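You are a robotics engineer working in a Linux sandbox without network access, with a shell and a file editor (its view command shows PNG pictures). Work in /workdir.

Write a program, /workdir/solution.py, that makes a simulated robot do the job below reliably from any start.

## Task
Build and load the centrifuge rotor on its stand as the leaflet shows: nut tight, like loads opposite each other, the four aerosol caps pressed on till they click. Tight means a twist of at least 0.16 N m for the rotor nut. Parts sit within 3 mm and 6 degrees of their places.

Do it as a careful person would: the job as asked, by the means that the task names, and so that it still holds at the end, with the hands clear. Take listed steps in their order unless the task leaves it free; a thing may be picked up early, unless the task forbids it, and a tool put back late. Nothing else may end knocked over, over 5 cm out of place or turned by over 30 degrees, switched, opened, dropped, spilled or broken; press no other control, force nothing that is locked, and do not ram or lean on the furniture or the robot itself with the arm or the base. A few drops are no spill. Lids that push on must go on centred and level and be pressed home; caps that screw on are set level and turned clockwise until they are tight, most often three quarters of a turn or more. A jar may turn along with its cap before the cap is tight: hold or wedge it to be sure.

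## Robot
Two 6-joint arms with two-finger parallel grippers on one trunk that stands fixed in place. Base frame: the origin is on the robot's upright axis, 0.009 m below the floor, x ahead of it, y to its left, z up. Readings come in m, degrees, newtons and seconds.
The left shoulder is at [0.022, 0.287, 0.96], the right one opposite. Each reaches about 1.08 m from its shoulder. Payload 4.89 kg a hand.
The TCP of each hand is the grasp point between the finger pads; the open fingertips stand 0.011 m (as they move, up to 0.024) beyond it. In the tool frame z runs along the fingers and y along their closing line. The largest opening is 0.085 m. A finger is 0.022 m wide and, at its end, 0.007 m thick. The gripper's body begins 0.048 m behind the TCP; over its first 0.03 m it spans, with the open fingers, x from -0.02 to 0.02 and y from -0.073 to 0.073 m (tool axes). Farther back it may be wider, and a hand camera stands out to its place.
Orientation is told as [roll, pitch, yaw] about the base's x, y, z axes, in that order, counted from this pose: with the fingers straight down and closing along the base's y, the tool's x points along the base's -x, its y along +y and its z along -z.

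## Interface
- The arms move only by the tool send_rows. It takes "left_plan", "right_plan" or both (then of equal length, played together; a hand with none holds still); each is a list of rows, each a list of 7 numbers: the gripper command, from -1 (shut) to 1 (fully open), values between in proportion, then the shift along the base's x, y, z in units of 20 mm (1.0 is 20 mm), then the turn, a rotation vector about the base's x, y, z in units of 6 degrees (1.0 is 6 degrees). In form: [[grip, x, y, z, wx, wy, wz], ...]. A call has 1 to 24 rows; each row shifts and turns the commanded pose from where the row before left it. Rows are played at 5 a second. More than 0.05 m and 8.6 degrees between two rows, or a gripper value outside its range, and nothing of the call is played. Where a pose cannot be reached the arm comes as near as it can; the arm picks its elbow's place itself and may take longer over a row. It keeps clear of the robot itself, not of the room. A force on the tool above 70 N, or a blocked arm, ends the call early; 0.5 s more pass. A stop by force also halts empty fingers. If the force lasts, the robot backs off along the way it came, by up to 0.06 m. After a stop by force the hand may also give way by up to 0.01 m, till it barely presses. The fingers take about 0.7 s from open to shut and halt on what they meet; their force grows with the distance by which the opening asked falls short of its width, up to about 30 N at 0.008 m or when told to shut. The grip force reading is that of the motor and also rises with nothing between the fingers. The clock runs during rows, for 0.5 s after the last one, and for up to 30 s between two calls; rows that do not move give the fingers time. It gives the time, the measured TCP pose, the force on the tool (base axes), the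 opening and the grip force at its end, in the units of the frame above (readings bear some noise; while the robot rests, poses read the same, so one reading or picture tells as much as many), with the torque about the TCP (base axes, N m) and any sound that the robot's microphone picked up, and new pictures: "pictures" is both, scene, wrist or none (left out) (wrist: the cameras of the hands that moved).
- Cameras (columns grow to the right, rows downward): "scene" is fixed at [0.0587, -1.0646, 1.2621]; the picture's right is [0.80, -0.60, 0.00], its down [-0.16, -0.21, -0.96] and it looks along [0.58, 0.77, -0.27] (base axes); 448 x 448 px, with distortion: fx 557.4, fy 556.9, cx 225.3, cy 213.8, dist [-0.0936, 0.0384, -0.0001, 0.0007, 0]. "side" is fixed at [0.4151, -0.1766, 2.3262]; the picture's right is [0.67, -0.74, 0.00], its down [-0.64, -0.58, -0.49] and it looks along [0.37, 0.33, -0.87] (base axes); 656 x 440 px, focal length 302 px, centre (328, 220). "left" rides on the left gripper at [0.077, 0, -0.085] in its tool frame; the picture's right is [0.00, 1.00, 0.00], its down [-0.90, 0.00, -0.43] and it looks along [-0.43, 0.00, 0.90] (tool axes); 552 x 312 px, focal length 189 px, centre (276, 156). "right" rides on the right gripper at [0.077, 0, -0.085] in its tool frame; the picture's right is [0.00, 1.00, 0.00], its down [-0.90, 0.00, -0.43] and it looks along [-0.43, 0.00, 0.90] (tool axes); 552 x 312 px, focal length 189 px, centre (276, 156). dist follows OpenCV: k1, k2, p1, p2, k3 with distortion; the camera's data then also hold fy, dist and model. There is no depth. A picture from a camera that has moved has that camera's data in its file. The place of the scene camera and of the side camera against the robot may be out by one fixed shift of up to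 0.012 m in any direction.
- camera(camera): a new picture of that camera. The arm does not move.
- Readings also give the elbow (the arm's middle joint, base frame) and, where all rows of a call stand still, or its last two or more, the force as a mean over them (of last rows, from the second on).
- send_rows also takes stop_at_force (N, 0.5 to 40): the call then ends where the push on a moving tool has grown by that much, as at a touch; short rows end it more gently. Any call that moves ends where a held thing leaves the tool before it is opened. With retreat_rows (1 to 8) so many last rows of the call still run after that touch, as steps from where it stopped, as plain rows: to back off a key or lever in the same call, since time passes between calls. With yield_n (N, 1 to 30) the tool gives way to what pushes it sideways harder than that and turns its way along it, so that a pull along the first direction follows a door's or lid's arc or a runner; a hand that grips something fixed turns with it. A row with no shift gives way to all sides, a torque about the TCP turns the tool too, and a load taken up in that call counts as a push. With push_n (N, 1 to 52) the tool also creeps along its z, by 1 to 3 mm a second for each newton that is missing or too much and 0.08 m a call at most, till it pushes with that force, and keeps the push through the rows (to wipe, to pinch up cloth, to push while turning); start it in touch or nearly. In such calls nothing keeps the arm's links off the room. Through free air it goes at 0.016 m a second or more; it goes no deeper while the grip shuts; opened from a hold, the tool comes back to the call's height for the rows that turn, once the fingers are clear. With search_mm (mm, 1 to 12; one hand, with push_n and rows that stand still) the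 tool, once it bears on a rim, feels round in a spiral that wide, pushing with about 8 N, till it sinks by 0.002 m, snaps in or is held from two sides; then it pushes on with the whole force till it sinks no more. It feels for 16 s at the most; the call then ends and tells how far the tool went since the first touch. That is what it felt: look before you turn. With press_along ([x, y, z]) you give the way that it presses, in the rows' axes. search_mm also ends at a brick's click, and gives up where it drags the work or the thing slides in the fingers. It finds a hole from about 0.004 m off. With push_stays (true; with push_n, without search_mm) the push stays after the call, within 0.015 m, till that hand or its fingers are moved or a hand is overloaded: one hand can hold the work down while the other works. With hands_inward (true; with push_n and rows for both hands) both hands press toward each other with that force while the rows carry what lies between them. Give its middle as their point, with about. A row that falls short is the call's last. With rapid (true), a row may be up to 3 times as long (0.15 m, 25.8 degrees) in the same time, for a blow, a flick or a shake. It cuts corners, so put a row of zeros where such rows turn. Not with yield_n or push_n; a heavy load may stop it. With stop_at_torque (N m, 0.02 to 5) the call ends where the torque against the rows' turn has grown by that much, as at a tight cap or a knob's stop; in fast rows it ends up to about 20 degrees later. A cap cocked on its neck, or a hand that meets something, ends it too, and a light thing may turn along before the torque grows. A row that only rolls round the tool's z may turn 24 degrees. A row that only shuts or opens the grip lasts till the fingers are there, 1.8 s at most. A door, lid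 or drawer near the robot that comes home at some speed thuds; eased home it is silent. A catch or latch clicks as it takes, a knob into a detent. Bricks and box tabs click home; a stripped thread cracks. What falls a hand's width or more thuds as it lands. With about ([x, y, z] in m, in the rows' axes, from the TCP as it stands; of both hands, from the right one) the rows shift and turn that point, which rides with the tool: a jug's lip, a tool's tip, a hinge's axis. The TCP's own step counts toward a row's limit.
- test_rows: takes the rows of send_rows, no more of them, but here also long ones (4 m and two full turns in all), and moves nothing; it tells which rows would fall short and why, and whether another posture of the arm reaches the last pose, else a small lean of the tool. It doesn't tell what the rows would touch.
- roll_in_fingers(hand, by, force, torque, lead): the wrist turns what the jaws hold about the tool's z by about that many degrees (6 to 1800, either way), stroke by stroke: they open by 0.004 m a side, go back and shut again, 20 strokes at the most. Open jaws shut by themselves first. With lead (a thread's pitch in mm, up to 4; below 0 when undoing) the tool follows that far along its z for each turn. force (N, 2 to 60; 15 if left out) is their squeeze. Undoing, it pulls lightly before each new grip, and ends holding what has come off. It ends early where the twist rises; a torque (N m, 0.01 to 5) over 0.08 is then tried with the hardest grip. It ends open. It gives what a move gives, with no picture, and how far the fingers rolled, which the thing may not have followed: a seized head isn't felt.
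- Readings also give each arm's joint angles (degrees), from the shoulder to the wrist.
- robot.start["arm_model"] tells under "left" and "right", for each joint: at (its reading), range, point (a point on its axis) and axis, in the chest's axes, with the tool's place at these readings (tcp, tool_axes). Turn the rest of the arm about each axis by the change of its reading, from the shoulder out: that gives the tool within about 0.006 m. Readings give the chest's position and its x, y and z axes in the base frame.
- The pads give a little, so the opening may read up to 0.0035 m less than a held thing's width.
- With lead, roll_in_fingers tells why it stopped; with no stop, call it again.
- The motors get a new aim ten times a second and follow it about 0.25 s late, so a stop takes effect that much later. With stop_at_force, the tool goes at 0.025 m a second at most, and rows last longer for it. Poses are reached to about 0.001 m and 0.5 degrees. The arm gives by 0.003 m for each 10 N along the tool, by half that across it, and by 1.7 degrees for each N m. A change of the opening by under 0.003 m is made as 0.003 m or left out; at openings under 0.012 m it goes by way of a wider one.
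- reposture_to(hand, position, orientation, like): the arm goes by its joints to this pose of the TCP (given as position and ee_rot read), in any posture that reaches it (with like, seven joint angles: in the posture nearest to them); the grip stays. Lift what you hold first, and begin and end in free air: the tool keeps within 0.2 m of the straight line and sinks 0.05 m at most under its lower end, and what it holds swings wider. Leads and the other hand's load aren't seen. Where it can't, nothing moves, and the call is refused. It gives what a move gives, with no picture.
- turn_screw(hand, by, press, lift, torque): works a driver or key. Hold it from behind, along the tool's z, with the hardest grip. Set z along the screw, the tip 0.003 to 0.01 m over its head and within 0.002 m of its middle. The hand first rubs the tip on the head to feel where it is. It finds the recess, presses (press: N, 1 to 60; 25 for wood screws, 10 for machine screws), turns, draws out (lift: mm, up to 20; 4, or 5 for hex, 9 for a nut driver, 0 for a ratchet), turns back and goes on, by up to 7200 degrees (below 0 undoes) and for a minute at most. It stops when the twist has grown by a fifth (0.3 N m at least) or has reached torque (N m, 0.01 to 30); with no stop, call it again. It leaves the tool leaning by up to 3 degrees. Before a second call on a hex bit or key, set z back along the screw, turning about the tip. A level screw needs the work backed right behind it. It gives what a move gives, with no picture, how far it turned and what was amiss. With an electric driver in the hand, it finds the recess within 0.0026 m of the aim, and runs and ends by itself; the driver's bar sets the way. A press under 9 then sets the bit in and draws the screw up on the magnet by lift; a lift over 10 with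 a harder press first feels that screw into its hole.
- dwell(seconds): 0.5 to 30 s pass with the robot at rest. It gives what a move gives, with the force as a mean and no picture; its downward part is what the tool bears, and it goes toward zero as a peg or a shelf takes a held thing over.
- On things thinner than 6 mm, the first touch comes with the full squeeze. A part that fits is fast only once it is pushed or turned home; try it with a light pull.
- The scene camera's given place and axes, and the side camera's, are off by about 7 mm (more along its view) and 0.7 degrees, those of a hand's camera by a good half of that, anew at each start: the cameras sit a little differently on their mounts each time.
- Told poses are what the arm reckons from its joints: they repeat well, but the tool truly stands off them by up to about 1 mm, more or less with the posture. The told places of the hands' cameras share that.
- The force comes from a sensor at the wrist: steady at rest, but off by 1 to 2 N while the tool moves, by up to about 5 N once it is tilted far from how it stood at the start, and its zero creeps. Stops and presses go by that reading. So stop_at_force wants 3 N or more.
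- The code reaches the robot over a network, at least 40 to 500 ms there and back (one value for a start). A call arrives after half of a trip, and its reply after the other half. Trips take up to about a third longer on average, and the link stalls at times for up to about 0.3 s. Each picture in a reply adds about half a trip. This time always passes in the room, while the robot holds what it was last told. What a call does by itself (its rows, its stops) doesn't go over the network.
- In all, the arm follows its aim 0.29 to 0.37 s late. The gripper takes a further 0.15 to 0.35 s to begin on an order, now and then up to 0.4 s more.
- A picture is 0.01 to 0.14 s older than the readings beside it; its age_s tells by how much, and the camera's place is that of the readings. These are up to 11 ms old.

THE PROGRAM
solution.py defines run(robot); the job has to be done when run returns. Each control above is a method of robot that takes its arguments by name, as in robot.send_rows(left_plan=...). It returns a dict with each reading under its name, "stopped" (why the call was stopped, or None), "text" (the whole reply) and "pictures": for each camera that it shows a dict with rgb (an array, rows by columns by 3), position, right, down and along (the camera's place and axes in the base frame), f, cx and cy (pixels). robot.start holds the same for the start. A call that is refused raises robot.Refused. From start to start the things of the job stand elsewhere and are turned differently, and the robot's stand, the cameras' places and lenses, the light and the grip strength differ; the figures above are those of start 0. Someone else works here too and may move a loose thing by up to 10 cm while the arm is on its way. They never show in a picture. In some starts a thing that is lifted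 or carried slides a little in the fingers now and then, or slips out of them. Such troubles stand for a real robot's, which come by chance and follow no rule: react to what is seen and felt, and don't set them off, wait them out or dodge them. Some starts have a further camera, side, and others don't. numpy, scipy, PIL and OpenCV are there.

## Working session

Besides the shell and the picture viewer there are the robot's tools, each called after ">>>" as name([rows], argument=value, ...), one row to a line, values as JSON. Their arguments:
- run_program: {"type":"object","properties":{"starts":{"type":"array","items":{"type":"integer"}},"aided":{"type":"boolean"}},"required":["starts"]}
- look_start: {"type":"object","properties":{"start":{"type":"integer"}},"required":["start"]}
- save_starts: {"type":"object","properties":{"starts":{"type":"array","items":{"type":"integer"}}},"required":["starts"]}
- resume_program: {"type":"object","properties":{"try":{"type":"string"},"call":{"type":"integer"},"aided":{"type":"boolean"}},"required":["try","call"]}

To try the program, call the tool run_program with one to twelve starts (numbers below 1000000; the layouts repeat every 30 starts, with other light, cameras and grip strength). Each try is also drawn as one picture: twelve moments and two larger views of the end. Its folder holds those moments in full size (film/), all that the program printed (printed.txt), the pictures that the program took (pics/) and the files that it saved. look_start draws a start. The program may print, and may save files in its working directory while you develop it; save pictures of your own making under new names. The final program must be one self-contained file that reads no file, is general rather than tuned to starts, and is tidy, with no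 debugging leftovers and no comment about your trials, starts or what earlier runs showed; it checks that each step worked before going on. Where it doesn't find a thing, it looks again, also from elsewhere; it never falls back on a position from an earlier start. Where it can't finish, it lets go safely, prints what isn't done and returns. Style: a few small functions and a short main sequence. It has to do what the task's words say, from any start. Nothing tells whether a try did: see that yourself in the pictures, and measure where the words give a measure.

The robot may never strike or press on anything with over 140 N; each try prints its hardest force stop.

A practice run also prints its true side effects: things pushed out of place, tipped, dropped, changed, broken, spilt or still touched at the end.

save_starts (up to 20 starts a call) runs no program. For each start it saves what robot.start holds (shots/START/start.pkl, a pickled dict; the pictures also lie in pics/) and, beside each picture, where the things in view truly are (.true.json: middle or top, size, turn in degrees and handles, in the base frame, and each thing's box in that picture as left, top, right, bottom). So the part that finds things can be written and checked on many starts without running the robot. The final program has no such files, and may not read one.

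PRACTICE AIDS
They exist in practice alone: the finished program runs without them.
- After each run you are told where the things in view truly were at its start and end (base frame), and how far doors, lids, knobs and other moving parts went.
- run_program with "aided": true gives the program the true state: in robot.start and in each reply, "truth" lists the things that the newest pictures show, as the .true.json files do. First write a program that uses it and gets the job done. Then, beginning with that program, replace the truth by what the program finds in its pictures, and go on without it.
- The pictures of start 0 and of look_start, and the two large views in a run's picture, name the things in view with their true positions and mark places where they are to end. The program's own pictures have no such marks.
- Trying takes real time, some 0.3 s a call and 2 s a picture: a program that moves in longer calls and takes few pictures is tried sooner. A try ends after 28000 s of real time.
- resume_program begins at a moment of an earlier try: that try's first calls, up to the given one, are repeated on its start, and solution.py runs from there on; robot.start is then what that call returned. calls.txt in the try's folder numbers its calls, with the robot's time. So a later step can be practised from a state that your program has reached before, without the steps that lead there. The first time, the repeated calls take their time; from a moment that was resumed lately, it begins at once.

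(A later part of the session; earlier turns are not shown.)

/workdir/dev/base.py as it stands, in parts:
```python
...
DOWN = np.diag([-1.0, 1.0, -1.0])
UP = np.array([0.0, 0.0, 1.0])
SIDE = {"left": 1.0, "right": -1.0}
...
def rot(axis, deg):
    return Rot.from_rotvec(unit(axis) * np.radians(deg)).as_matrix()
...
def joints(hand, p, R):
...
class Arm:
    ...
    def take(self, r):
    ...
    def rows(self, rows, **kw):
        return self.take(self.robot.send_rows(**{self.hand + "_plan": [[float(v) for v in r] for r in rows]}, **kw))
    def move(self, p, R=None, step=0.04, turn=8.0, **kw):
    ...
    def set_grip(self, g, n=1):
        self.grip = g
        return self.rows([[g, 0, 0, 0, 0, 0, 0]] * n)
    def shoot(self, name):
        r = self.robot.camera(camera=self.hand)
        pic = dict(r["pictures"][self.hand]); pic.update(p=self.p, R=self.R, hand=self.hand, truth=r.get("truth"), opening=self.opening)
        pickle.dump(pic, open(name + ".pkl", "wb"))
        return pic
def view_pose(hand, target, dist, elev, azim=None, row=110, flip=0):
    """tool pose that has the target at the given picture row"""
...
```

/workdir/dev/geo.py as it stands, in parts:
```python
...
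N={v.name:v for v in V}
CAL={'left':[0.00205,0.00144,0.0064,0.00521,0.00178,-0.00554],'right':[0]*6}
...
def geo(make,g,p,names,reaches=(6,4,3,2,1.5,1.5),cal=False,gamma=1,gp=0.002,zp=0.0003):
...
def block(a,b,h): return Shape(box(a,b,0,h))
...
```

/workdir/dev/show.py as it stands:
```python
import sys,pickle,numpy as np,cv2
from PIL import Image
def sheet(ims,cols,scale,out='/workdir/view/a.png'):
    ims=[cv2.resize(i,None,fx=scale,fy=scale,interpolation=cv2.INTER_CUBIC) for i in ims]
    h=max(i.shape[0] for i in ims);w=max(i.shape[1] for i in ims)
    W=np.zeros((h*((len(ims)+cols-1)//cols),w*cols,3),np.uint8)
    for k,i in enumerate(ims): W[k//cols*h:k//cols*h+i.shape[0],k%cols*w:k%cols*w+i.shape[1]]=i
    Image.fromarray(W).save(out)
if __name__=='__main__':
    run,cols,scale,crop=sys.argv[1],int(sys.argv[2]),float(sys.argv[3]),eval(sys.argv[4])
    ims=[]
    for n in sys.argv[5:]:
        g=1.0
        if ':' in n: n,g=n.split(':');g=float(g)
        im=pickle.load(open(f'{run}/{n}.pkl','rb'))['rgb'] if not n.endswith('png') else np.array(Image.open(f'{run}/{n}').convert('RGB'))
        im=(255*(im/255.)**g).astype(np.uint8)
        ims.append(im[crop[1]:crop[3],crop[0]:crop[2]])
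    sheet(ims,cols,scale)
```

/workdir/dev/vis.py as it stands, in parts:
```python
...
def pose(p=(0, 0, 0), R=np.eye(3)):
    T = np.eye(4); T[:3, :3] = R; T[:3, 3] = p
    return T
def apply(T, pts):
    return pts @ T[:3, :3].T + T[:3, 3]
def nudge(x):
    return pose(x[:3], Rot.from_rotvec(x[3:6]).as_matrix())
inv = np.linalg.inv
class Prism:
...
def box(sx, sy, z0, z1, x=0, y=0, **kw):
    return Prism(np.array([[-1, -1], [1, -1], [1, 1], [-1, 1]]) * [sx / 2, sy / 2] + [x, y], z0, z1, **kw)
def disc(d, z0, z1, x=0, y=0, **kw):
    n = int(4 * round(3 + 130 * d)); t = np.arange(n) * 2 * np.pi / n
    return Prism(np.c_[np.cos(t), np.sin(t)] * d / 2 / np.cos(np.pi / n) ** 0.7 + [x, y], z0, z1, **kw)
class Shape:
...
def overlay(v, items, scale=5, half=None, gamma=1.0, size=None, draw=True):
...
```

View /workdir/view/a.png

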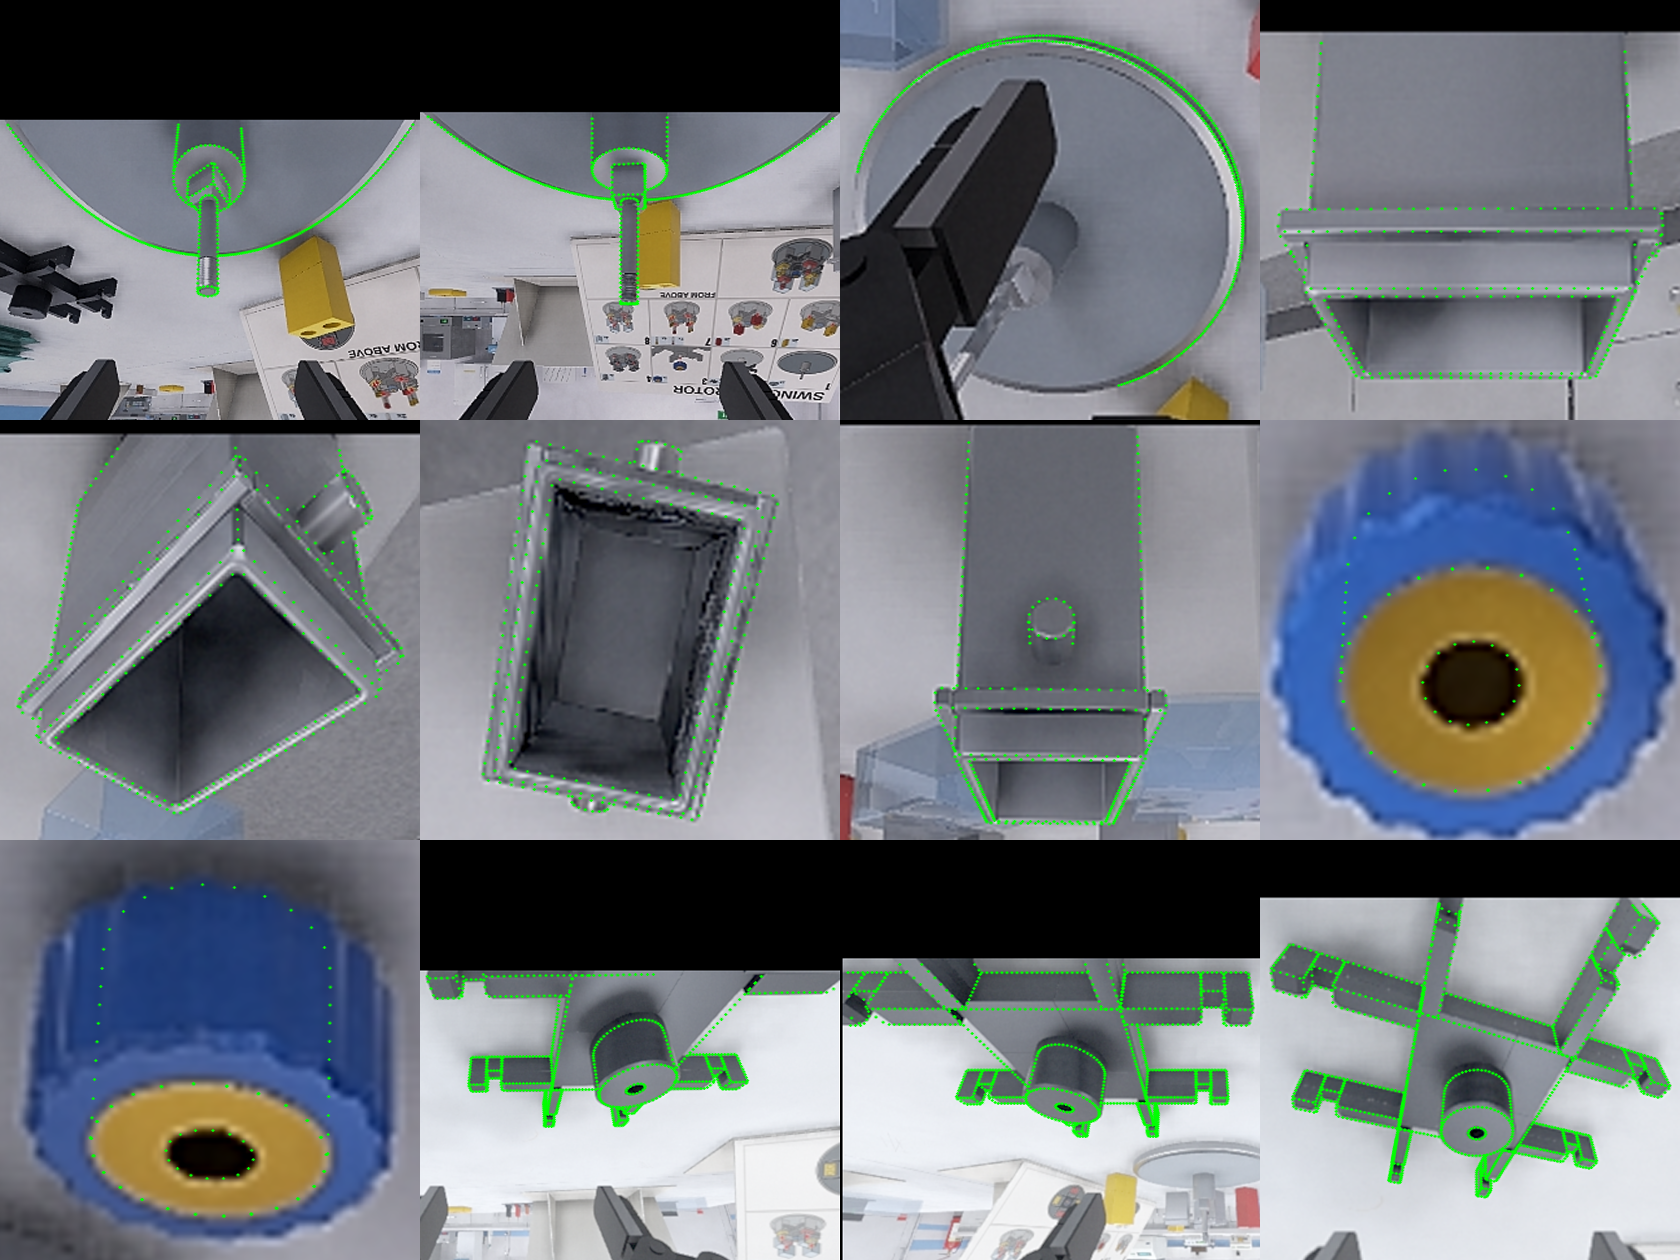

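```bash
cd /workdir/dev && cat > g2.py <<'E'
from geo import *
ims=[]
def cross(dh,hh,P,hp,t,a,nc,nw,L,hn,db,ch,cv):
    ps=[disc(dh,hp,hh),box(P,P,0,hp),disc(db,0,hh,solid=False)]
    for k in range(4):
        for s in(-1,1):
            T=pose(R=rot(UP,90*k))@pose((0,s*a,0),rot([1,0,0],90))
            n0,n1=nc-nw/2,nc+nw/2
            ps+=[Prism(o,-t/2,t/2,T) for o in([(P/2,0),(n0,0),(n0,hp-cv),(n0-ch,hp),(P/2,hp)],[(n1,0),(L,0),(L,hp),(n1+ch,hp),(n1,hp-cv)],[(n0,0),(n1,0),(n1,hn),(n0,hn)])]
    return Shape(*ps)
x,i=geo(cross,dict(dh=32,hh=46,P=69,hp=22,t=7,a=31,nc=72,nw=9,L=88,hn=10,db=8,ch=3,cv=4),(.89,-.305,.749,-100),'cross3 cross4 cross2 cross1 R0 R1 R2 R3 R4',(12,10,8,6,4,3,2,1.5),cal=True,gamma=.5,gp=.0005)
CAL['right']=x[4:10]+CAL['right'];np.save('calR.npy',CAL['right'])
for v in V: v.T=v.told@nudge(np.array(CAL[v.hand]))
ims+=[cv2.resize((255*(N['cross4'].rgb[0:90,330:420]/255)**.5).astype(np.uint8),(420,420),interpolation=cv2.INTER_CUBIC)]
x,i=geo(stand,dict(D=216,h=8,Dm=200,hm=9,dc=34,hc=50,sq=14,hs=63,ds=8,ht=110),(.849,-.04,.749,-86),'stand2 L1 stand1 stand3 L0 L2 L3 L4 L5 nut2',(3,2,1.5));ims+=i[:1]
x,i=geo(nut,dict(d=33,h=20,di=21.6,db=8),(.694,.0103,.749,0),'nut1 nut2 red L0 L3')
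x,i=geo(tube,dict(d=16,dc=20,h0=89,h=109),(.732,-.319,.753,0),'tubes tubes2 R0 R1 R2 R3 R4');ims+=i[:1]
x,i=geo(tube,dict(d=13,dc=17,h0=64,h=84),(.730,-.281,.753,0),'tubes tubes2 R0 R1 R2 R3 R4');ims+=i[:1]
x,i=geo(block,dict(a=58,b=64,h=41),(.637,.195,.749,10),'cap1 cap2 C7 C8 C9 C10',(16,12,8,6,4,3,2,1.5),gp=.01)
sh=block(*x[10:]);T=pose(x[:3],rot(UP,np.degrees(x[3])))
for n in 'cap1 C8 C10 C9 L0 L2 L3 L5'.split():
    v=N[n]; print(n,apply(inv(T),v.T[:3,3])*1000)
    ims.append(overlay(v,[(sh,T)],size=420,draw=n=='C9',gamma=1.0))
    ims[-1]=np.clip((ims[-1].astype(float)-80)*2,0,255).astype(np.uint8)
sheet(ims,4,1)
E
time python3 g2.py
```

```text
pose [ 890.48 -304.17  749.89] -99.9 cal [ 3.03 -1.83 -5.21 -9.48 -5.78  3.12] rms 0.22 sup 0.62
{'dh': 33.41, 'hh': 45.71, 'P': 69.76, 'hp': 21.54, 't': 7.36, 'a': 30.97, 'nc': 72.11, 'nw': 9.19, 'L': 87.56, 'hn': 11.19, 'db': 8.09, 'ch': 2.81, 'cv': 3.64}
pose [849.16 -39.98 749.76] -86.6 cal [0. 0. 0. 0. 0. 0.] rms 0.22 sup 0.72
{'D': 214.7, 'h': 10.27, 'Dm': 199.9, 'hm': 12.65, 'dc': 33.85, 'hc': 49.27, 'sq': 14.07, 'hs': 62.45, 'ds': 7.74, 'ht': 108.77}
pose [693.95  10.42 749.02] -0.7 cal [0. 0. 0. 0. 0. 0.] rms 0.25 sup 0.72
{'d': 32.61, 'h': 20.51, 'di': 21.67, 'db': 8.06}
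pose [ 732.32 -318.4   753.01] -1.2 cal [0. 0. 0. 0. 0. 0.] rms 0.24 sup 0.62
{'d': 16.46, 'dc': 19.31, 'h0': 89.38, 'h': 108.68}
pose [ 729.85 -280.49  753.02] -1.5 cal [0. 0. 0. 0. 0. 0.] rms 0.23 sup 0.68
{'d': 13.32, 'dc': 16.27, 'h0': 65.52, 'h': 83.77}
pose [631.11 192.12 749.21] 10.1 cal [0. 0. 0. 0. 0. 0.] rms 0.23 sup 0.52
{'a': 58.09, 'b': 57.61, 'h': 41.98}
cap1 [-32.2   40.49 179.57]
C8 [ 12.41 109.6  156.13]
C10 [ -7.93 -73.58 156.4 ]
C9 [-90.71  28.52 156.4 ]
L0 [ 70.85 -71.2  283.93]
L2 [ 79.   -84.44 284.12]
L3 [ -18.26 -186.02  239.55]
L5 [103.33  65.21 238.49]
real	0m3.777s
user	0m4.988s
sys	0m0.204s
```

View /workdir/view/a.png

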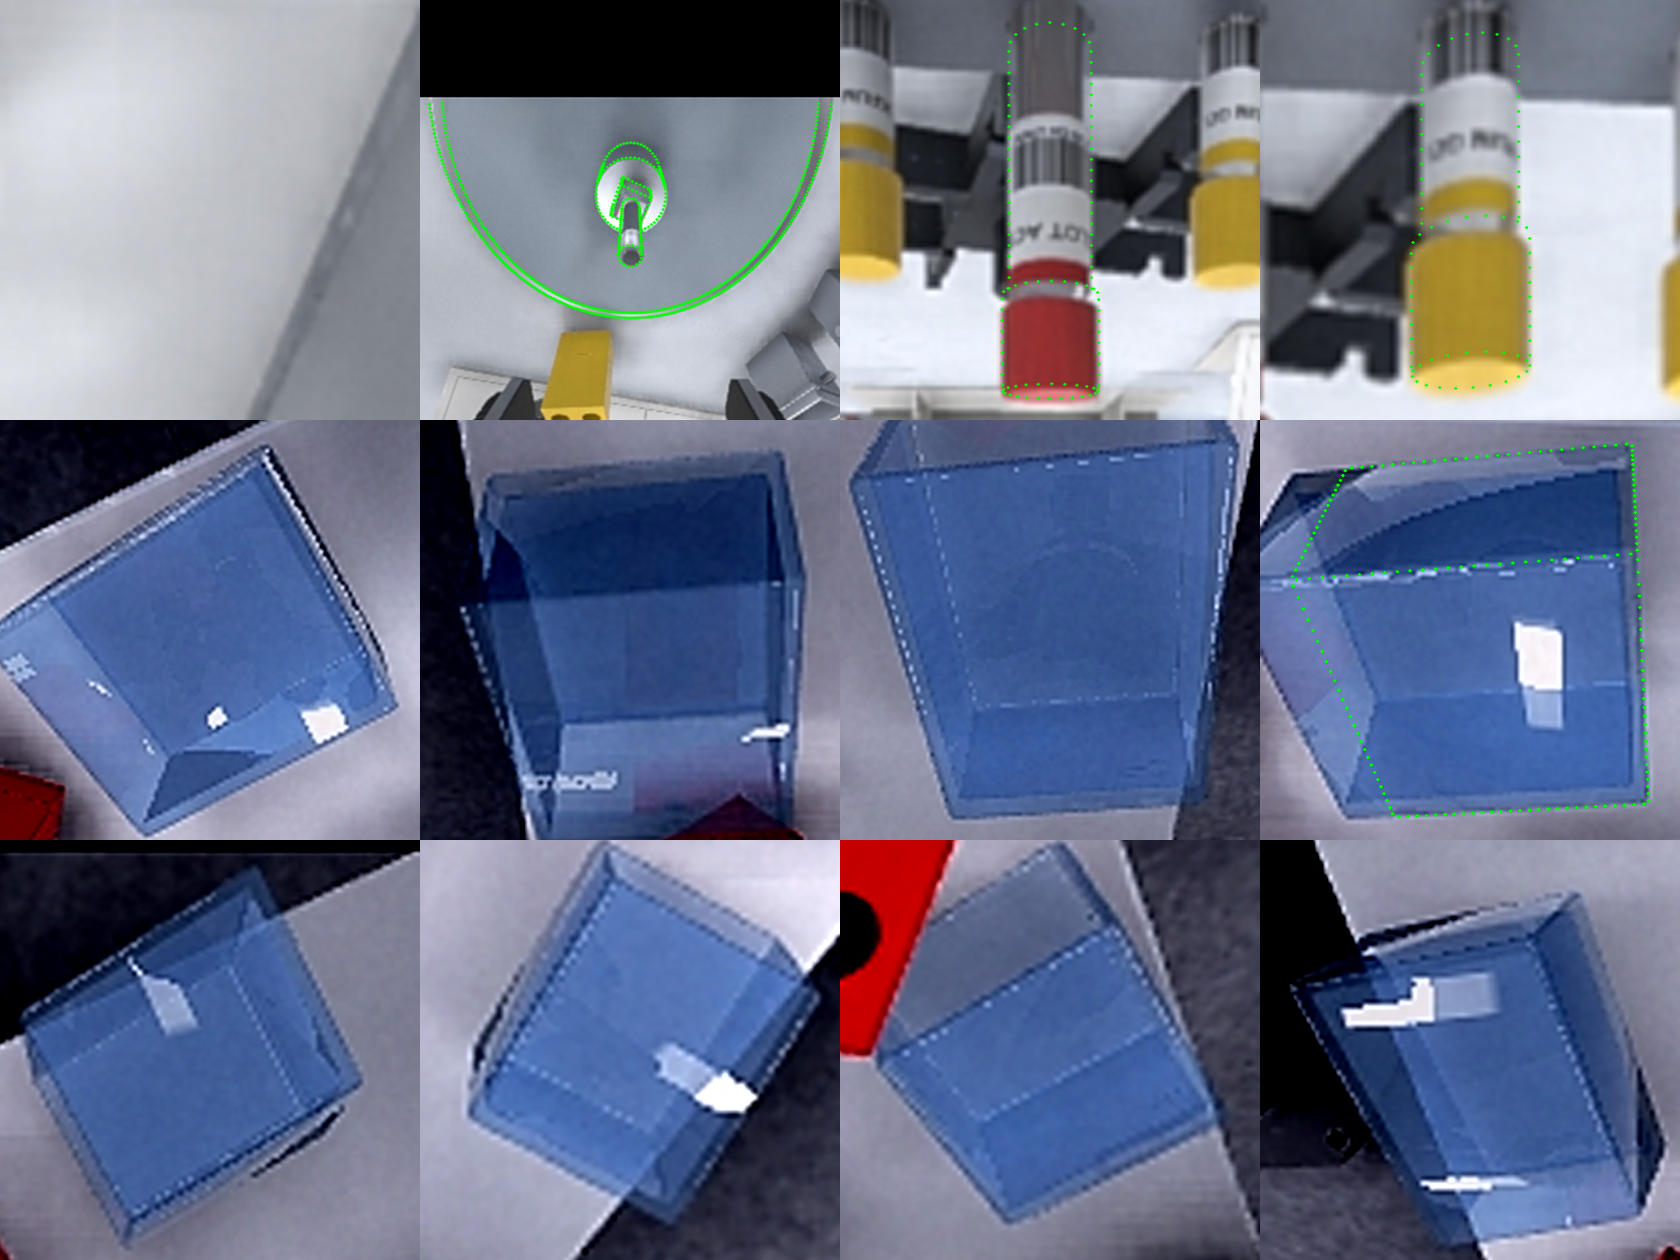

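```bash
cd /workdir/dev && cat > g3.py <<'E'
from geo import *
x,i=geo(block,dict(a=58,b=68,h=42),(.632,.187,.749,10),'cap1 cap2 C7 C8 C9 C10 L0 L1 L2 L3',gp=.01)
x,i=geo(stand,dict(D=214.7,h=11,Dm=200,hm=13.4,dc=34,hc=50,sq=14,hs=63.2,ds=7.8,ht=109.5),(.849,-.04,.749,-86),'stand2 R0 R1 R2 R3 R4',gp=1e-5,zp=.01)
x,i=geo(stand,dict(D=214.7,h=11,Dm=200,hm=13.4,dc=34,hc=50,sq=14,hs=63.2,ds=7.8,ht=109.5),(.849,-.04,.749,-86),'stand1 stand3',gp=1e-5,zp=.01)
E
python3 g3.py; cat > ex3.py <<'E'
def say(a, tag):
    r = a.r
    extra = [l for l in r["text"].split("\n") if not l.startswith(("left_", "right_", "chest", "time", "left j", "right j", "truth"))]
    print(tag, "t", r["time"], "p", (a.p*1000).round(1), r[a.hand+"_ee_rot"], "f", a.f, "m", a.m, "o", a.opening, r[a.hand+"_grasp_force"], extra or "")
def g(w): return w / 0.0425 - 1
def settle(a, p, R):
    a.move(p, R); a.set_grip(a.grip, 2)
    for _ in range(2):
        a.move(p, R); a.set_grip(a.grip, 2)
def run(robot):
    np.set_printoptions(suppress=True)
    L, A = Arm(robot, "left"), Arm(robot, "right")
    A.rows([[1, 2, 0, -1, 0, 0, 0]]*5); say(A, "200")
    A.set_grip(1, 2); say(A, "0")
    A.set_grip(1, 2); say(A, "0")
    A.rows([[1, .015, 0, 0, 0, 0, 0]]); say(A, ".3")
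    A.rows([[1, .015, 0, 0, 0, 0, 0]]); say(A, ".3")
    A.rows([[1, -.015, 0, 0, 0, 0, 0]]); say(A, "-.3")
    A.rows([[1, -.015, 0, 0, 0, 0, 0]]); say(A, "-.3")
    A.rows([[1, -2, 0, 1, 0, 0, 0]]*5+[[1,0,0,0,0,0,0]]*2); say(A, "-200")
    R = rot(UP, -9.9) @ DOWN
    A.grip = g(0.06)
    settle(A, [0.8905, -0.3042, 0.86], R)
    settle(A, [0.8905, -0.3042, 0.7955], R); say(A, "at hub")
    A.set_grip(-1, 2); say(A, "gripped")
    A.move([0.8905, -0.3042, 0.88]); A.set_grip(-1, 3); say(A, "lifted")
    A.move([0.80, -0.15, 1.0]); A.set_grip(-1, 2)
    p, RL = view_pose("left", (0.80, -0.15, 0.955), 0.22, -20, -50, row=60)
    L.move([p[0], p[1], 1.0], RL); L.move(p + [0,0,0.0], RL); L.set_grip(1, 2); L.shoot("under"); A.shoot("held")
    L.move([0.6, 0.1, 1.0]); L.move([0.55, 0.3, 1.05], DOWN)
    R = rot(UP, 3.4) @ DOWN
    S = np.array([0.8494, -0.0395, 0.7495])
    settle(A, S + [0, 0, 0.165], R); say(A, "over"); A.shoot("over")
    A.move(S + [0, 0, 0.09], R, step=0.005, stop_at_force=4); say(A, "down")
    A.set_grip(-1, 3); say(A, "rest")
    A.rows([[-1,0,0,0,0,0,0]]*10, push_n=20); say(A, "push")
    A.set_grip(g(0.06), 2); say(A, "open")
    A.move(S + [0, 0, 0.17]); A.set_grip(A.grip, 2); A.shoot("placed")
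    R = rot(UP, 30) @ DOWN
    Np = np.array([0.6943, 0.011, 0.7495])
    settle(A, Np + [0, 0, 0.15], rot(UP, 100) @ DOWN)
    A.grip = g(0.045)
    settle(A, Np + [0, 0, 0.026], rot(UP, 100) @ DOWN); say(A, "at nut")
    A.set_grip(-1, 2); say(A, "gripped")
    A.move(Np + [0, 0, 0.16]); A.set_grip(-1, 3); say(A, "lifted")
    settle(A, S + [0, 0, 0.145], rot(UP, 100) @ DOWN); say(A, "over"); A.shoot("nutover")
    A.move(S + [0, 0, 0.12], step=0.002, stop_at_force=3); say(A, "down")
    for k in range(4):
        A.rows([[-1,0,0,0,0,0,-2]]*4, push_n=4); say(A, "turn")
    for k in range(3):
        A.take(robot.roll_in_fingers(hand="right", by=1080, force=20, torque=0.22, lead=1.25)); say(A, "roll")
    A.grip = g(0.05)
    A.move(S + [0, 0, 0.17]); A.set_grip(A.grip, 2); A.shoot("nutted")
E
cd ..; cat dev/base.py dev/ex3.py > solution.py
```

```text
pose [632.04 186.43 749.16] 10.0 cal [0. 0. 0. 0. 0. 0.] rms 0.23 sup 0.66
{'a': 58.01, 'b': 69.06, 'h': 42.22}
pose [849.54 -39.33 749.42] -85.2 cal [0. 0. 0. 0. 0. 0.] rms 0.27 sup 0.61
{'D': 214.7, 'h': 11.0, 'Dm': 200.0, 'hm': 13.4, 'dc': 34.0, 'hc': 50.0, 'sq': 14.0, 'hs': 63.2, 'ds': 7.8, 'ht': 109.5}
pose [849.15 -40.04 748.94] -86.3 cal [0. 0. 0. 0. 0. 0.] rms 0.17 sup 0.77
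{'D': 214.7, 'h': 11.0, 'Dm': 200.0, 'hm': 13.4, 'dc': 34.0, 'hc': 50.0, 'sq': 14.0, 'hs': 63.2, 'ds': 7.8, 'ht': 109.5}
```

>>> run_program(starts=[0], aided=true)

```text
start 0: the program ran to its end; ended at 270 s after 79 calls; force stops 0; side effects: none; picture: runs/006_start0/film.png
truly, at the start (base frame, m): rotor stand middle [0.849, -0.04, 0.804], turned -86.0 degrees; rotor cross middle [0.89, -0.305, 0.772], turned -100.0 degrees; rotor bucket middle [0.933, 0.159, 0.786], turned -90.0 degrees; yellow tube adapter middle [0.996, -0.015, 0.791], turned 29.0 degrees; short yellow sample tube middle [0.727, -0.243, 0.795], turned -86.0 degrees; short yellow sample tube middle [0.73, -0.281, 0.795], turned -86.0 degrees; rotor bucket middle [0.849, 0.154, 0.786], turned -155.0 degrees; red tube adapter middle [0.66, 0.097, 0.791], turned 141.0 degrees; long red sample tube middle [0.732, -0.319, 0.808], turned -86.0 degrees; rotor bucket middle [0.624, 0.341, 0.786], turned -109.0 degrees; yellow tube adapter middle [0.973, 0.318, 0.791], turned 17.0 degrees; short yellow sample tube middle [0.734, -0.357, 0.795], turned -86.0 degrees; short yellow sample tube middle [0.737, -0.395, 0.795], turned -86.0 degrees; rotor bucket middle [0.895, 0.316, 0.786], turned -173.0 degrees; red tube adapter middle [0.775, 0.131, 0.791], turned -140.0 degrees; long red sample tube middle [0.739, -0.433, 0.808], turned -86.0 degrees
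truly, at the end (base frame, m): rotor stand middle [0.849, -0.04, 0.804], turned -86.0 degrees; rotor cross middle [0.849, -0.04, 0.822], turned -87.0 degrees; rotor bucket middle [0.933, 0.159, 0.786], turned -90.0 degrees; yellow tube adapter middle [0.996, -0.015, 0.791], turned 29.0 degrees; short yellow sample tube middle [0.727, -0.243, 0.795], turned -86.0 degrees; short yellow sample tube middle [0.73, -0.281, 0.795], turned -86.0 degrees; rotor bucket middle [0.849, 0.154, 0.786], turned -155.0 degrees; red tube adapter middle [0.66, 0.097, 0.791], turned 141.0 degrees; long red sample tube middle [0.732, -0.319, 0.808], turned -86.0 degrees; rotor bucket middle [0.619, 0.373, 0.786], turned -130.0 degrees; yellow tube adapter middle [0.973, 0.318, 0.791], turned 17.0 degrees; short yellow sample tube middle [0.734, -0.357, 0.795], turned -86.0 degrees; short yellow sample tube middle [0.737, -0.395, 0.795], turned -86.0 degrees; rotor bucket middle [0.895, 0.316, 0.786], turned -173.0 degrees; red tube adapter middle [0.775, 0.131, 0.791], turned -140.0 degrees; long red sample tube middle [0.739, -0.433, 0.808], turned -86.0 degrees
]
at nut t 88.7 p [694.2  11.6 775.7] [0.1, 0.0, 100.0] f [ 0.  -0.3 -0.8] m [ 0.02 -0.01  0.  ] o 0.0447 0.0 ['hardest press of base, trunk or arm so far: 91 N', 'stops so far: 2']
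gripped t 90.9 p [694.1  11.6 775.9] [-0.2, 0.3, 100.0] f [0.  0.  0.4] m [-0.02  0.03  0.  ] o 0.0335 29.8 ['hardest press of base, trunk or arm so far: 91 N', 'stops so far: 2']
lifted t 94.0 p [693.7  10.5 909.1] [-0.2, 0.3, 100.0] f [-0.1  0.2 -0.7] m [-0.03  0.01  0.04] o 0.0335 29.6 ['hardest press of base, trunk or arm so far: 91 N', 'stops so far: 2']
over t 101.5 p [849.2 -39.6 894.2] [0.0, 0.5, 100.0] f [-0.7  0.4 -0.5] m [-0.05 -0.07  0.01] o 0.0335 30.2 ['hardest press of base, trunk or arm so far: 91 N', 'stops so far: 2']
down t 104.5 p [848.8 -38.8 879.7] [0.0, 0.5, 100.0] f [0.1 0.5 0.4] m [-0.02 -0.04  0.  ] o 0.0335 29.7 ['hardest press of base, trunk or arm so far: 91 N', 'stops so far: 2', "stopped in row 10 (right hand): the force on the tool changed by as much as was asked; the commanded pose now lies on the row's line, as far along as the tool got"]
turn t 106.2 p [849.4 -39.1 879.5] [0.0, 0.4, 51.9] f [1.8 1.8 3.9] m [-0.03  0.01  0.04] o 0.0335 29.7 ['hardest press of base, trunk or arm so far: 91 N', 'stops so far: 2']
turn t 107.8 p [849.6 -39.5 879.3] [0.0, 0.3, 3.6] f [ 1.5 -1.4  4. ] m [-0.1   0.04  0.06] o 0.0335 29.9 ['hardest press of base, trunk or arm so far: 91 N', 'stops so far: 2']
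turn t 109.5 p [849.4 -40.  879.2] [0.1, 0.3, -44.2] f [ 3.2 -1.3  2.6] m [-0.08  0.07  0.02] o 0.0335 29.5 ['hardest press of base, trunk or arm so far: 91 N', 'stops so far: 2']
turn t 111.1 p [849.  -40.1 879. ] [-0.1, 0.3, -92.3] f [-0.1 -4.1  2.2] m [0.   0.04 0.06] o 0.0335 29.8 ['hardest press of base, trunk or arm so far: 91 N', 'stops so far: 2']
roll t 175.6 p [849.3 -38.8 877.2] [0.6, 0.4, -131.6] f [-0.4  0.1 -0.2] m [-0.01 -0.06 -0.01] o 0.0504 0.1 ['hardest press of base, trunk or arm so far: 91 N', 'stops so far: 2', 'fingers rolled: 940.0', 'strokes: 6']
roll t 241.6 p [850.3 -39.7 874.1] [0.0, 0.1, -131.9] f [-0.3  0.6  0.1] m [-0.09 -0.01 -0.02] o 0.0499 0.0 ['hardest press of base, trunk or arm so far: 91 N', 'stops so far: 2', 'fingers rolled: 900.0', 'strokes: 6']
roll t 267.4 p [848.9 -39.2 873.8] [-0.5, 0.1, -23.0] f [-0.5 -0.2 -0.2] m [ 0.04 -0.04 -0.01] o 0.0499 0.0 ['hardest press of base, trunk or arm so far: 91 N', 'stops so far: 2', 'fingers rolled: 107.0', 'strokes: 3', 'stopped: the twist at the wrist rose to the torque asked for']
```

```bash
head -n 26 /workdir/runs/006_start0/printed.txt
```

```text
200 t 1.7 p [ 735.9 -360.3  964.9] [0.1, 0.1, 0.0] f [-0.4 -0.1  0. ] m [ 0.04 -0.04  0.  ] o 0.0853 0.0 
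0 t 3.0 p [ 735.7 -360.5  965. ] [0.1, -0.1, 0.0] f [-0.3 -0.1 -0.6] m [ 0.01 -0.03  0.  ] o 0.0853 0.2 
0 t 4.2 p [ 735.7 -360.5  964.9] [0.1, -0.1, 0.0] f [ 0.  -0.2 -0.3] m [0.04 0.01 0.01] o 0.0853 0.0 
.3 t 5.2 p [ 735.7 -360.5  964.9] [0.1, -0.1, 0.0] f [-0.2 -0.3 -0.3] m [ 0.04 -0.03  0.  ] o 0.0853 0.0 
.3 t 6.2 p [ 735.7 -360.5  965. ] [0.1, -0.1, 0.0] f [ 0.  -0.2 -0.3] m [0.03 0.02 0.  ] o 0.0853 0.1 
-.3 t 7.3 p [ 735.7 -360.5  965. ] [0.1, -0.1, 0.0] f [-0.3 -0.4 -0.2] m [ 0.05 -0.03  0.  ] o 0.0853 0.0 
-.3 t 8.3 p [ 735.7 -360.5  965. ] [0.1, -0.1, 0.0] f [-0.1 -0.2 -0.4] m [0.02 0.   0.  ] o 0.0853 0.1 
-200 t 10.5 p [ 535.8 -360.3 1064.9] [0.1, -0.1, 0.0] f [-0.1  0.2 -0.5] m [-0.04 -0.01  0.  ] o 0.0853 0.2 
at hub t 26.2 p [ 890.3 -304.7  795.8] [0.0, 0.0, -9.9] f [-0.3 -0.1 -0.4] m [ 0.01 -0.04  0.01] o 0.0603 0.2 
gripped t 29.6 p [ 890.4 -304.4  795. ] [0.0, 0.1, -9.9] f [ 0.  -0.3 -1.9] m [0.04 0.02 0.  ] o 0.0359 29.9 
lifted t 33.3 p [ 890.6 -304.3  880.5] [0.0, 0.0, -9.9] f [-0.1 -0.6 -5.6] m [0.11 0.01 0.  ] o 0.0359 29.6 
over t 58.0 p [849.1 -39.2 914.5] [0.0, 0.3, 3.2] f [ 0.   0.2 -5.1] m [-0.04  0.02 -0.01] o 0.0359 29.4 ['hardest press of base, trunk or arm so far: 91 N', 'stops so far: 2']
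down t 62.5 p [849.4 -39.2 844.4] [-0.2, -0.1, 3.2] f [-0.4  0.1 -2.2] m [-0.01 -0.03  0.03] o 0.0359 30.1 ['hardest press of base, trunk or arm so far: 91 N', 'stops so far: 2', "stopped in row 16 (right hand): the force on the tool changed by as much as was asked; the commanded pose now lies on the row's line, as far along as the tool got"]
rest t 64.0 p [849.4 -39.2 844.4] [-0.2, -0.1, 3.2] f [-0.4  0.3 -2.6] m [ 0.   -0.04  0.02] o 0.0359 29.9 ['hardest press of base, trunk or arm so far: 91 N', 'stops so far: 2']
push t 66.8 p [849.3 -39.3 844.3] [-0.2, -0.3, 3.2] f [-5.3 -1.9 16.4] m [-0.07  0.04  0.03] o 0.0359 29.7 ['hardest press of base, trunk or arm so far: 91 N', 'stops so far: 2']
open t 69.5 p [849.3 -39.3 844.3] [-0.2, -0.3, 3.2] f [-0.4  0.5  0.1] m [-0.07 -0.04  0.03] o 0.0608 0.0 ['hardest press of base, trunk or arm so far: 91 N', 'stops so far: 2']
at nut t 88.7 p [694.2  11.6 775.7] [0.1, 0.0, 100.0] f [ 0.  -0.3 -0.8] m [ 0.02 -0.01  0.  ] o 0.0447 0.0 ['hardest press of base, trunk or arm so far: 91 N', 'stops so far: 2']
gripped t 90.9 p [694.1  11.6 775.9] [-0.2, 0.3, 100.0] f [0.  0.  0.4] m [-0.02  0.03  0.  ] o 0.0335 29.8 ['hardest press of base, trunk or arm so far: 91 N', 'stops so far: 2']
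lifted t 94.0 p [693.7  10.5 909.1] [-0.2, 0.3, 100.0] f [-0.1  0.2 -0.7] m [-0.03  0.01  0.04] o 0.0335 29.6 ['hardest press of base, trunk or arm so far: 91 N', 'stops so far: 2']
over t 101.5 p [849.2 -39.6 894.2] [0.0, 0.5, 100.0] f [-0.7  0.4 -0.5] m [-0.05 -0.07  0.01] o 0.0335 30.2 ['hardest press of base, trunk or arm so far: 91 N', 'stops so far: 2']
down t 104.5 p [848.8 -38.8 879.7] [0.0, 0.5, 100.0] f [0.1 0.5 0.4] m [-0.02 -0.04  0.  ] o 0.0335 29.7 ['hardest press of base, trunk or arm so far: 91 N', 'stops so far: 2', "stopped in row 10 (right hand): the force on the tool changed by as much as was asked; the commanded pose now lies on the row's line, as far along as the tool got"]
turn t 106.2 p [849.4 -39.1 879.5] [0.0, 0.4, 51.9] f [1.8 1.8 3.9] m [-0.03  0.01  0.04] o 0.0335 29.7 ['hardest press of base, trunk or arm so far: 91 N', 'stops so far: 2']
turn t 107.8 p [849.6 -39.5 879.3] [0.0, 0.3, 3.6] f [ 1.5 -1.4  4. ] m [-0.1   0.04  0.06] o 0.0335 29.9 ['hardest press of base, trunk or arm so far: 91 N', 'stops so far: 2']
turn t 109.5 p [849.4 -40.  879.2] [0.1, 0.3, -44.2] f [ 3.2 -1.3  2.6] m [-0.08  0.07  0.02] o 0.0335 29.5 ['hardest press of base, trunk or arm so far: 91 N', 'stops so far: 2']
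turn t 111.1 p [849.  -40.1 879. ] [-0.1, 0.3, -92.3] f [-0.1 -4.1  2.2] m [0.   0.04 0.06] o 0.0335 29.8 ['hardest press of base, trunk or arm so far: 91 N', 'stops so far: 2']
roll t 175.6 p [849.3 -38.8 877.2] [0.6, 0.4, -131.6] f [-0.4  0.1 -0.2] m [-0.01 -0.06 -0.01] o 0.0504 0.1 ['hardest press of base, trunk or arm so far: 91 N', 'stops so far: 2', 'fingers rolled: 940.0', 'strokes: 6']
```

```bash
cd /workdir; python3 dev/show.py runs/006_start0 3 1.6 "(106,0,446,312)" under:0.6 held:0.6 over:0.6 placed:0.6 nutover:0.6 nutted:0.6; cat > dev/ex4.py <<'E'
def say(a, tag):
    r = a.r
    print(tag, r["time"], (a.p*1000).round(1), r[a.hand+"_ee_rot"])
def run(robot):
    np.set_printoptions(suppress=True)
    A = Arm(robot, "right")
    t0=time.time()
    say(A, "s")
    for k in range(8):
        A.rows([[1, .015, 0, 0, 0, 0, 0]]); say(A, "x.3")
    for k in range(6):
        A.rows([[1, 0, .025, 0, 0, 0, 0]]); say(A, "y.5")
    for k in range(6):
        A.rows([[1, 0, -.025, 0, 0, 0, 0]]); say(A, "y-.5")
    for k in range(5):
        A.rows([[1, 0, 0, 0, 0, 0.2/6, 0]]); say(A, "p.2")
    for k in range(4):
        A.rows([[1, 0, 0, -.1, 0, 0, 0]]); say(A, "z-2")
    for k in range(3):
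        A.rows([[1, 0, 0, -.5, 0, 0, 0]]); say(A, "z-10")
    print(time.time()-t0)
    import os; print(os.getcwd(), os.path.exists('/workdir/dev/base.py'), os.cpu_count())
E
cat dev/base.py dev/ex4.py > solution.py; cut -c1-150 runs/006_start0/calls.txt | sed -n 27,36p
```

```text
27 41.7 s send_rows
28 43.0 s send_rows
29 43.2 s camera
30 43.5 s camera
31 45.1 s send_rows
32 49.0 s send_rows
33 51.5 s send_rows
34 53.5 s send_rows
35 54.6 s send_rows
36 55.8 s send_rows
```

View /workdir/view/a.png

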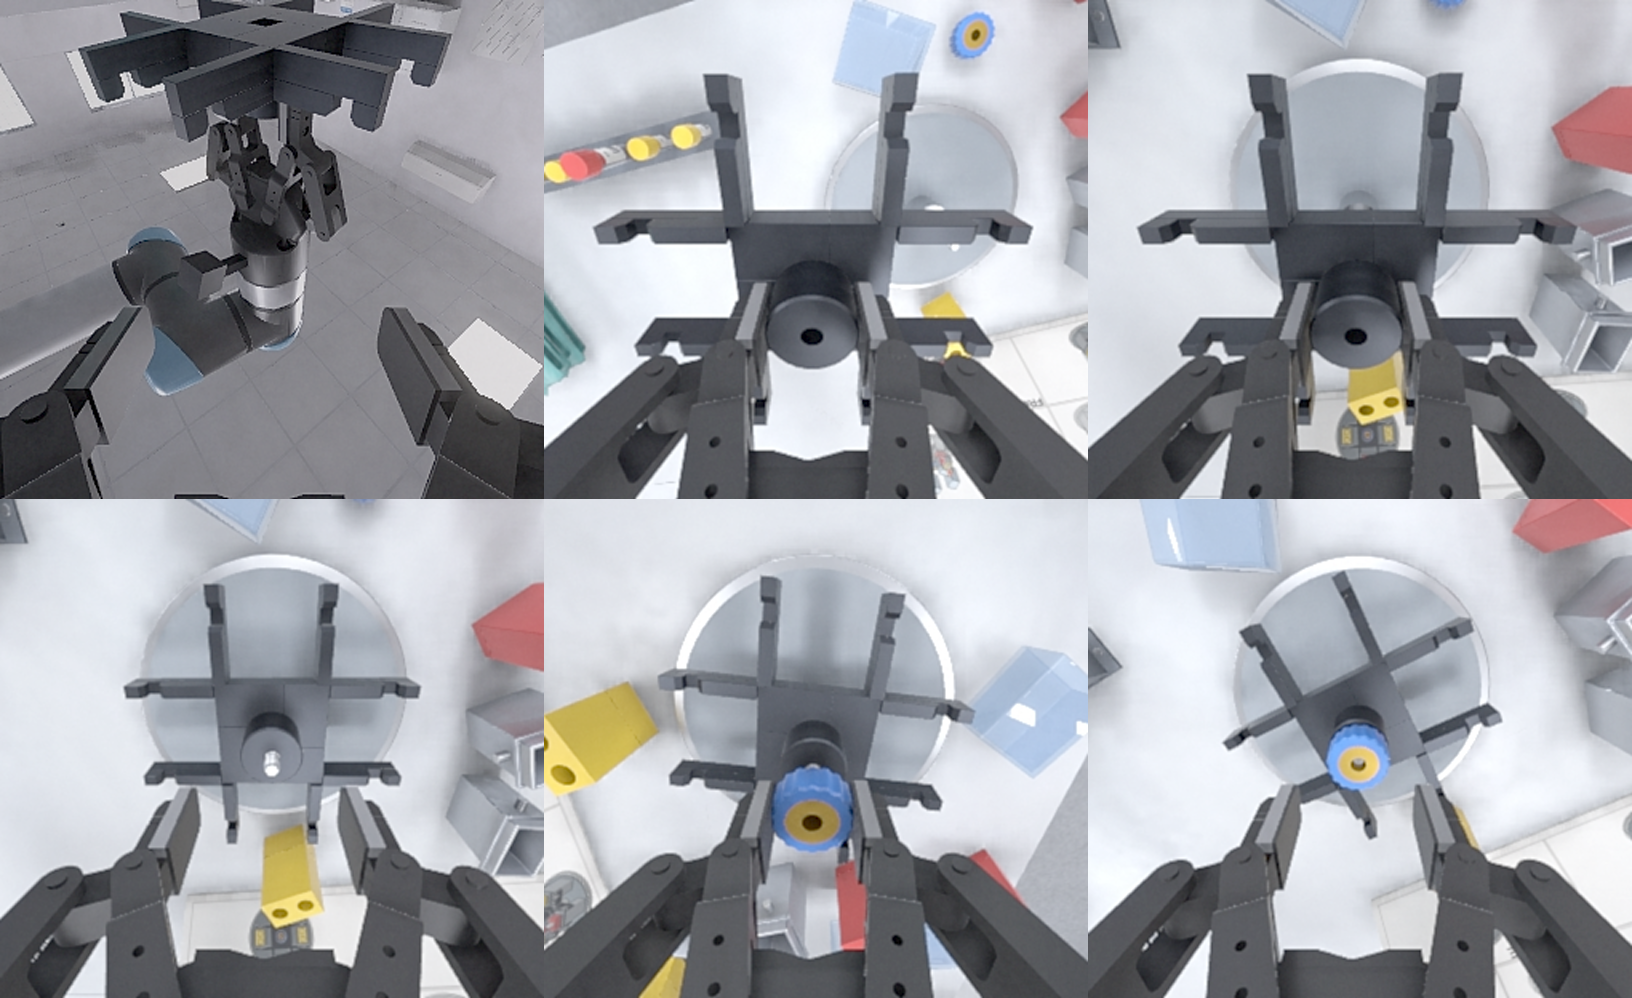

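>>> run_program(starts=[0], aided=true)

```text
start 0: the program ran to its end; ended at 34 s after 32 calls; force stops 0; side effects: none; picture: runs/007_start0/film.png
truly, at the start (base frame, m): rotor stand middle [0.849, -0.04, 0.804], turned -86.0 degrees; rotor cross middle [0.89, -0.305, 0.772], turned -100.0 degrees; rotor bucket middle [0.933, 0.159, 0.786], turned -90.0 degrees; yellow tube adapter middle [0.996, -0.015, 0.791], turned 29.0 degrees; short yellow sample tube middle [0.727, -0.243, 0.795], turned -86.0 degrees; short yellow sample tube middle [0.73, -0.281, 0.795], turned -86.0 degrees; rotor bucket middle [0.849, 0.154, 0.786], turned -155.0 degrees; red tube adapter middle [0.66, 0.097, 0.791], turned 141.0 degrees; long red sample tube middle [0.732, -0.319, 0.808], turned -86.0 degrees; rotor bucket middle [0.624, 0.341, 0.786], turned -109.0 degrees; yellow tube adapter middle [0.973, 0.318, 0.791], turned 17.0 degrees; short yellow sample tube middle [0.734, -0.357, 0.795], turned -86.0 degrees; short yellow sample tube middle [0.737, -0.395, 0.795], turned -86.0 degrees; rotor bucket middle [0.895, 0.316, 0.786], turned -173.0 degrees; red tube adapter middle [0.775, 0.131, 0.791], turned -140.0 degrees; long red sample tube middle [0.739, -0.433, 0.808], turned -86.0 degrees
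truly, at the end (base frame, m): rotor stand middle [0.849, -0.04, 0.804], turned -86.0 degrees; rotor cross middle [0.89, -0.305, 0.772], turned -100.0 degrees; rotor bucket middle [0.933, 0.159, 0.786], turned -90.0 degrees; yellow tube adapter middle [0.996, -0.015, 0.791], turned 29.0 degrees; short yellow sample tube middle [0.727, -0.243, 0.795], turned -86.0 degrees; short yellow sample tube middle [0.73, -0.281, 0.795], turned -86.0 degrees; rotor bucket middle [0.849, 0.154, 0.786], turned -155.0 degrees; red tube adapter middle [0.66, 0.097, 0.791], turned 141.0 degrees; long red sample tube middle [0.732, -0.319, 0.808], turned -86.0 degrees; rotor bucket middle [0.624, 0.341, 0.786], turned -109.0 degrees; yellow tube adapter middle [0.973, 0.318, 0.791], turned 17.0 degrees; short yellow sample tube middle [0.734, -0.357, 0.795], turned -86.0 degrees; short yellow sample tube middle [0.737, -0.395, 0.795], turned -86.0 degrees; rotor bucket middle [0.895, 0.316, 0.786], turned -173.0 degrees; red tube adapter middle [0.775, 0.131, 0.791], turned -140.0 degrees; long red sample tube middle [0.739, -0.433, 0.808], turned -86.0 degrees
s 0.0 [ 535.5 -360.6 1064.9] [0.1, -0.1, 0.0]
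x.3 1.5 [ 535.6 -360.5 1064.9] [0.1, -0.1, 0.0]
x.3 2.5 [ 535.6 -360.5 1064.9] [0.1, -0.1, 0.0]
x.3 3.6 [ 536.4 -361.4 1064.8] [0.1, -0.1, 0.0]
x.3 4.6 [ 536.8 -360.5 1065. ] [0.1, -0.1, 0.0]
x.3 5.6 [ 536.8 -360.5 1064.9] [0.1, -0.1, 0.0]
x.3 6.9 [ 536.8 -360.5 1064.9] [0.1, -0.1, 0.0]
x.3 7.9 [ 537.8 -361.  1064.9] [0.1, -0.1, 0.0]
x.3 9.0 [ 537.8 -361.  1064.9] [0.1, -0.1, 0.0]
y.5 10.0 [ 538.5 -360.2 1065.1] [0.1, -0.1, 0.0]
y.5 11.0 [ 537.7 -359.6 1065. ] [0.1, -0.1, 0.0]
y.5 12.0 [ 537.7 -359.6 1065. ] [0.1, -0.1, 0.0]
y.5 13.1 [ 538.3 -358.8 1065. ] [0.1, -0.1, 0.0]
y.5 14.1 [ 537.3 -358.1 1064.9] [0.1, -0.1, 0.0]
y.5 15.1 [ 538.  -357.3 1065.1] [0.1, -0.1, 0.0]
y-.5 16.1 [ 537.3 -358.  1065.1] [0.1, -0.1, 0.0]
y-.5 17.1 [ 538.3 -358.8 1065.1] [0.1, -0.1, 0.0]
y-.5 18.2 [ 538.3 -358.8 1065.1] [0.1, -0.1, 0.0]
y-.5 19.2 [ 537.8 -359.5 1065. ] [0.1, -0.1, 0.0]
y-.5 20.3 [ 537.8 -359.4 1065. ] [0.1, -0.1, 0.0]
y-.5 21.3 [ 537.8 -360.9 1065.3] [0.1, -0.1, 0.0]
p.2 22.3 [ 537.7 -360.8 1065.3] [0.1, -0.1, 0.0]
p.2 23.3 [ 537.7 -360.9 1065.3] [0.1, -0.1, 0.0]
p.2 24.4 [ 537.8 -360.8 1065.2] [0.0, 0.6, 0.0]
p.2 25.4 [ 537.8 -360.8 1065.3] [0.0, 0.6, 0.0]
p.2 26.4 [ 537.9 -360.8 1065.3] [0.0, 0.6, 0.0]
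z-2 27.4 [ 538.1 -360.6 1063.3] [0.0, 0.6, 0.0]
z-2 28.5 [ 538.  -360.8 1061.3] [0.0, 0.6, 0.0]
z-2 29.5 [ 537.9 -360.6 1059.4] [0.0, 0.6, 0.0]
z-2 30.5 [ 537.9 -360.7 1057. ] [0.0, 0.6, 0.0]
z-10 31.6 [ 537.9 -360.8 1047.2] [0.0, 0.6, 0.0]
z-10 32.6 [ 537.9 -360.7 1036.9] [0.0, 0.6, 0.0]
z-10 33.6 [ 537.7 -360.7 1027.1] [0.0, 0.6, 0.0]
23.832523107528687
/workdir/runs/007_start0 True 2
```

```bash
cd /workdir; cat > dev/ex5.py <<'E'
SURVEY = [(0.72, 0.35, 0.36, 88, 0), (0.80, 0.25, 0.32, 62, 70), (0.95, 0.38, 0.36, 60, 0), (0.92, 0.22, 0.36, 55, -50),
          (0.80, 0.18, 0.30, 80, -110), (0.95, 0.08, 0.36, 58, -20), (0.72, 0.05, 0.34, 88, -15)]
def run(robot):
    for h in ("left", "right"):
        a = Arm(robot, h); a.move([0.45, 0.5*SIDE[h], 1.08], DOWN)
    for h in ("left", "right"):
        a = Arm(robot, h); s = SIDE[h]; a.set_grip(1)
        for k, (x, y, d, el, az) in enumerate(SURVEY):
            p, R = view_pose(h, (x, s*y, 0.76), d, el, s*az, row=110)
            a.move(p, R)
            a.shoot(f"{h[0]}{k}")
        a.move([0.45, 0.5*s, 1.08], DOWN)
if __name__ == "__main__":
    for k, (x, y, d, el, az) in enumerate(SURVEY):
        p, R = view_pose("left", (x, y, 0.76), d, el, az, row=110); print(p.round(3), joints("left", p, R))
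E
cat dev/base.py dev/ex5.py > solution.py; python3 solution.py
```

```text
[0.769 0.35  1.023] [-4.9145033  36.2858934  57.25963898 83.73918742 90.83903026 -4.84252496]
[0.782 0.2   0.982] [ 11.79047527  37.6486348   65.00898891 105.02673259 105.98813483
  81.4577224 ]
[0.87  0.38  1.015] [ -7.38216711  35.50081457  68.075059   121.5933052   87.70515749
  -7.01829449]
[0.854 0.298 1.007] [ -6.707845    35.36015948  69.415428   117.98864317  70.80839608
 -54.4643536 ]
[0.792 0.159 0.968] [ 10.243322    41.2410794   59.08166767 100.63497496  91.81517476
 -99.76162423]
[0.866 0.111 1.012] [ 11.21806276  42.71587954  57.15294704 119.80940279  86.98407304
  -8.25164173]
[0.768 0.037 1.003] [18.6317263  54.81063509 27.35105675 72.33924748 89.37963701  3.57841951]
```

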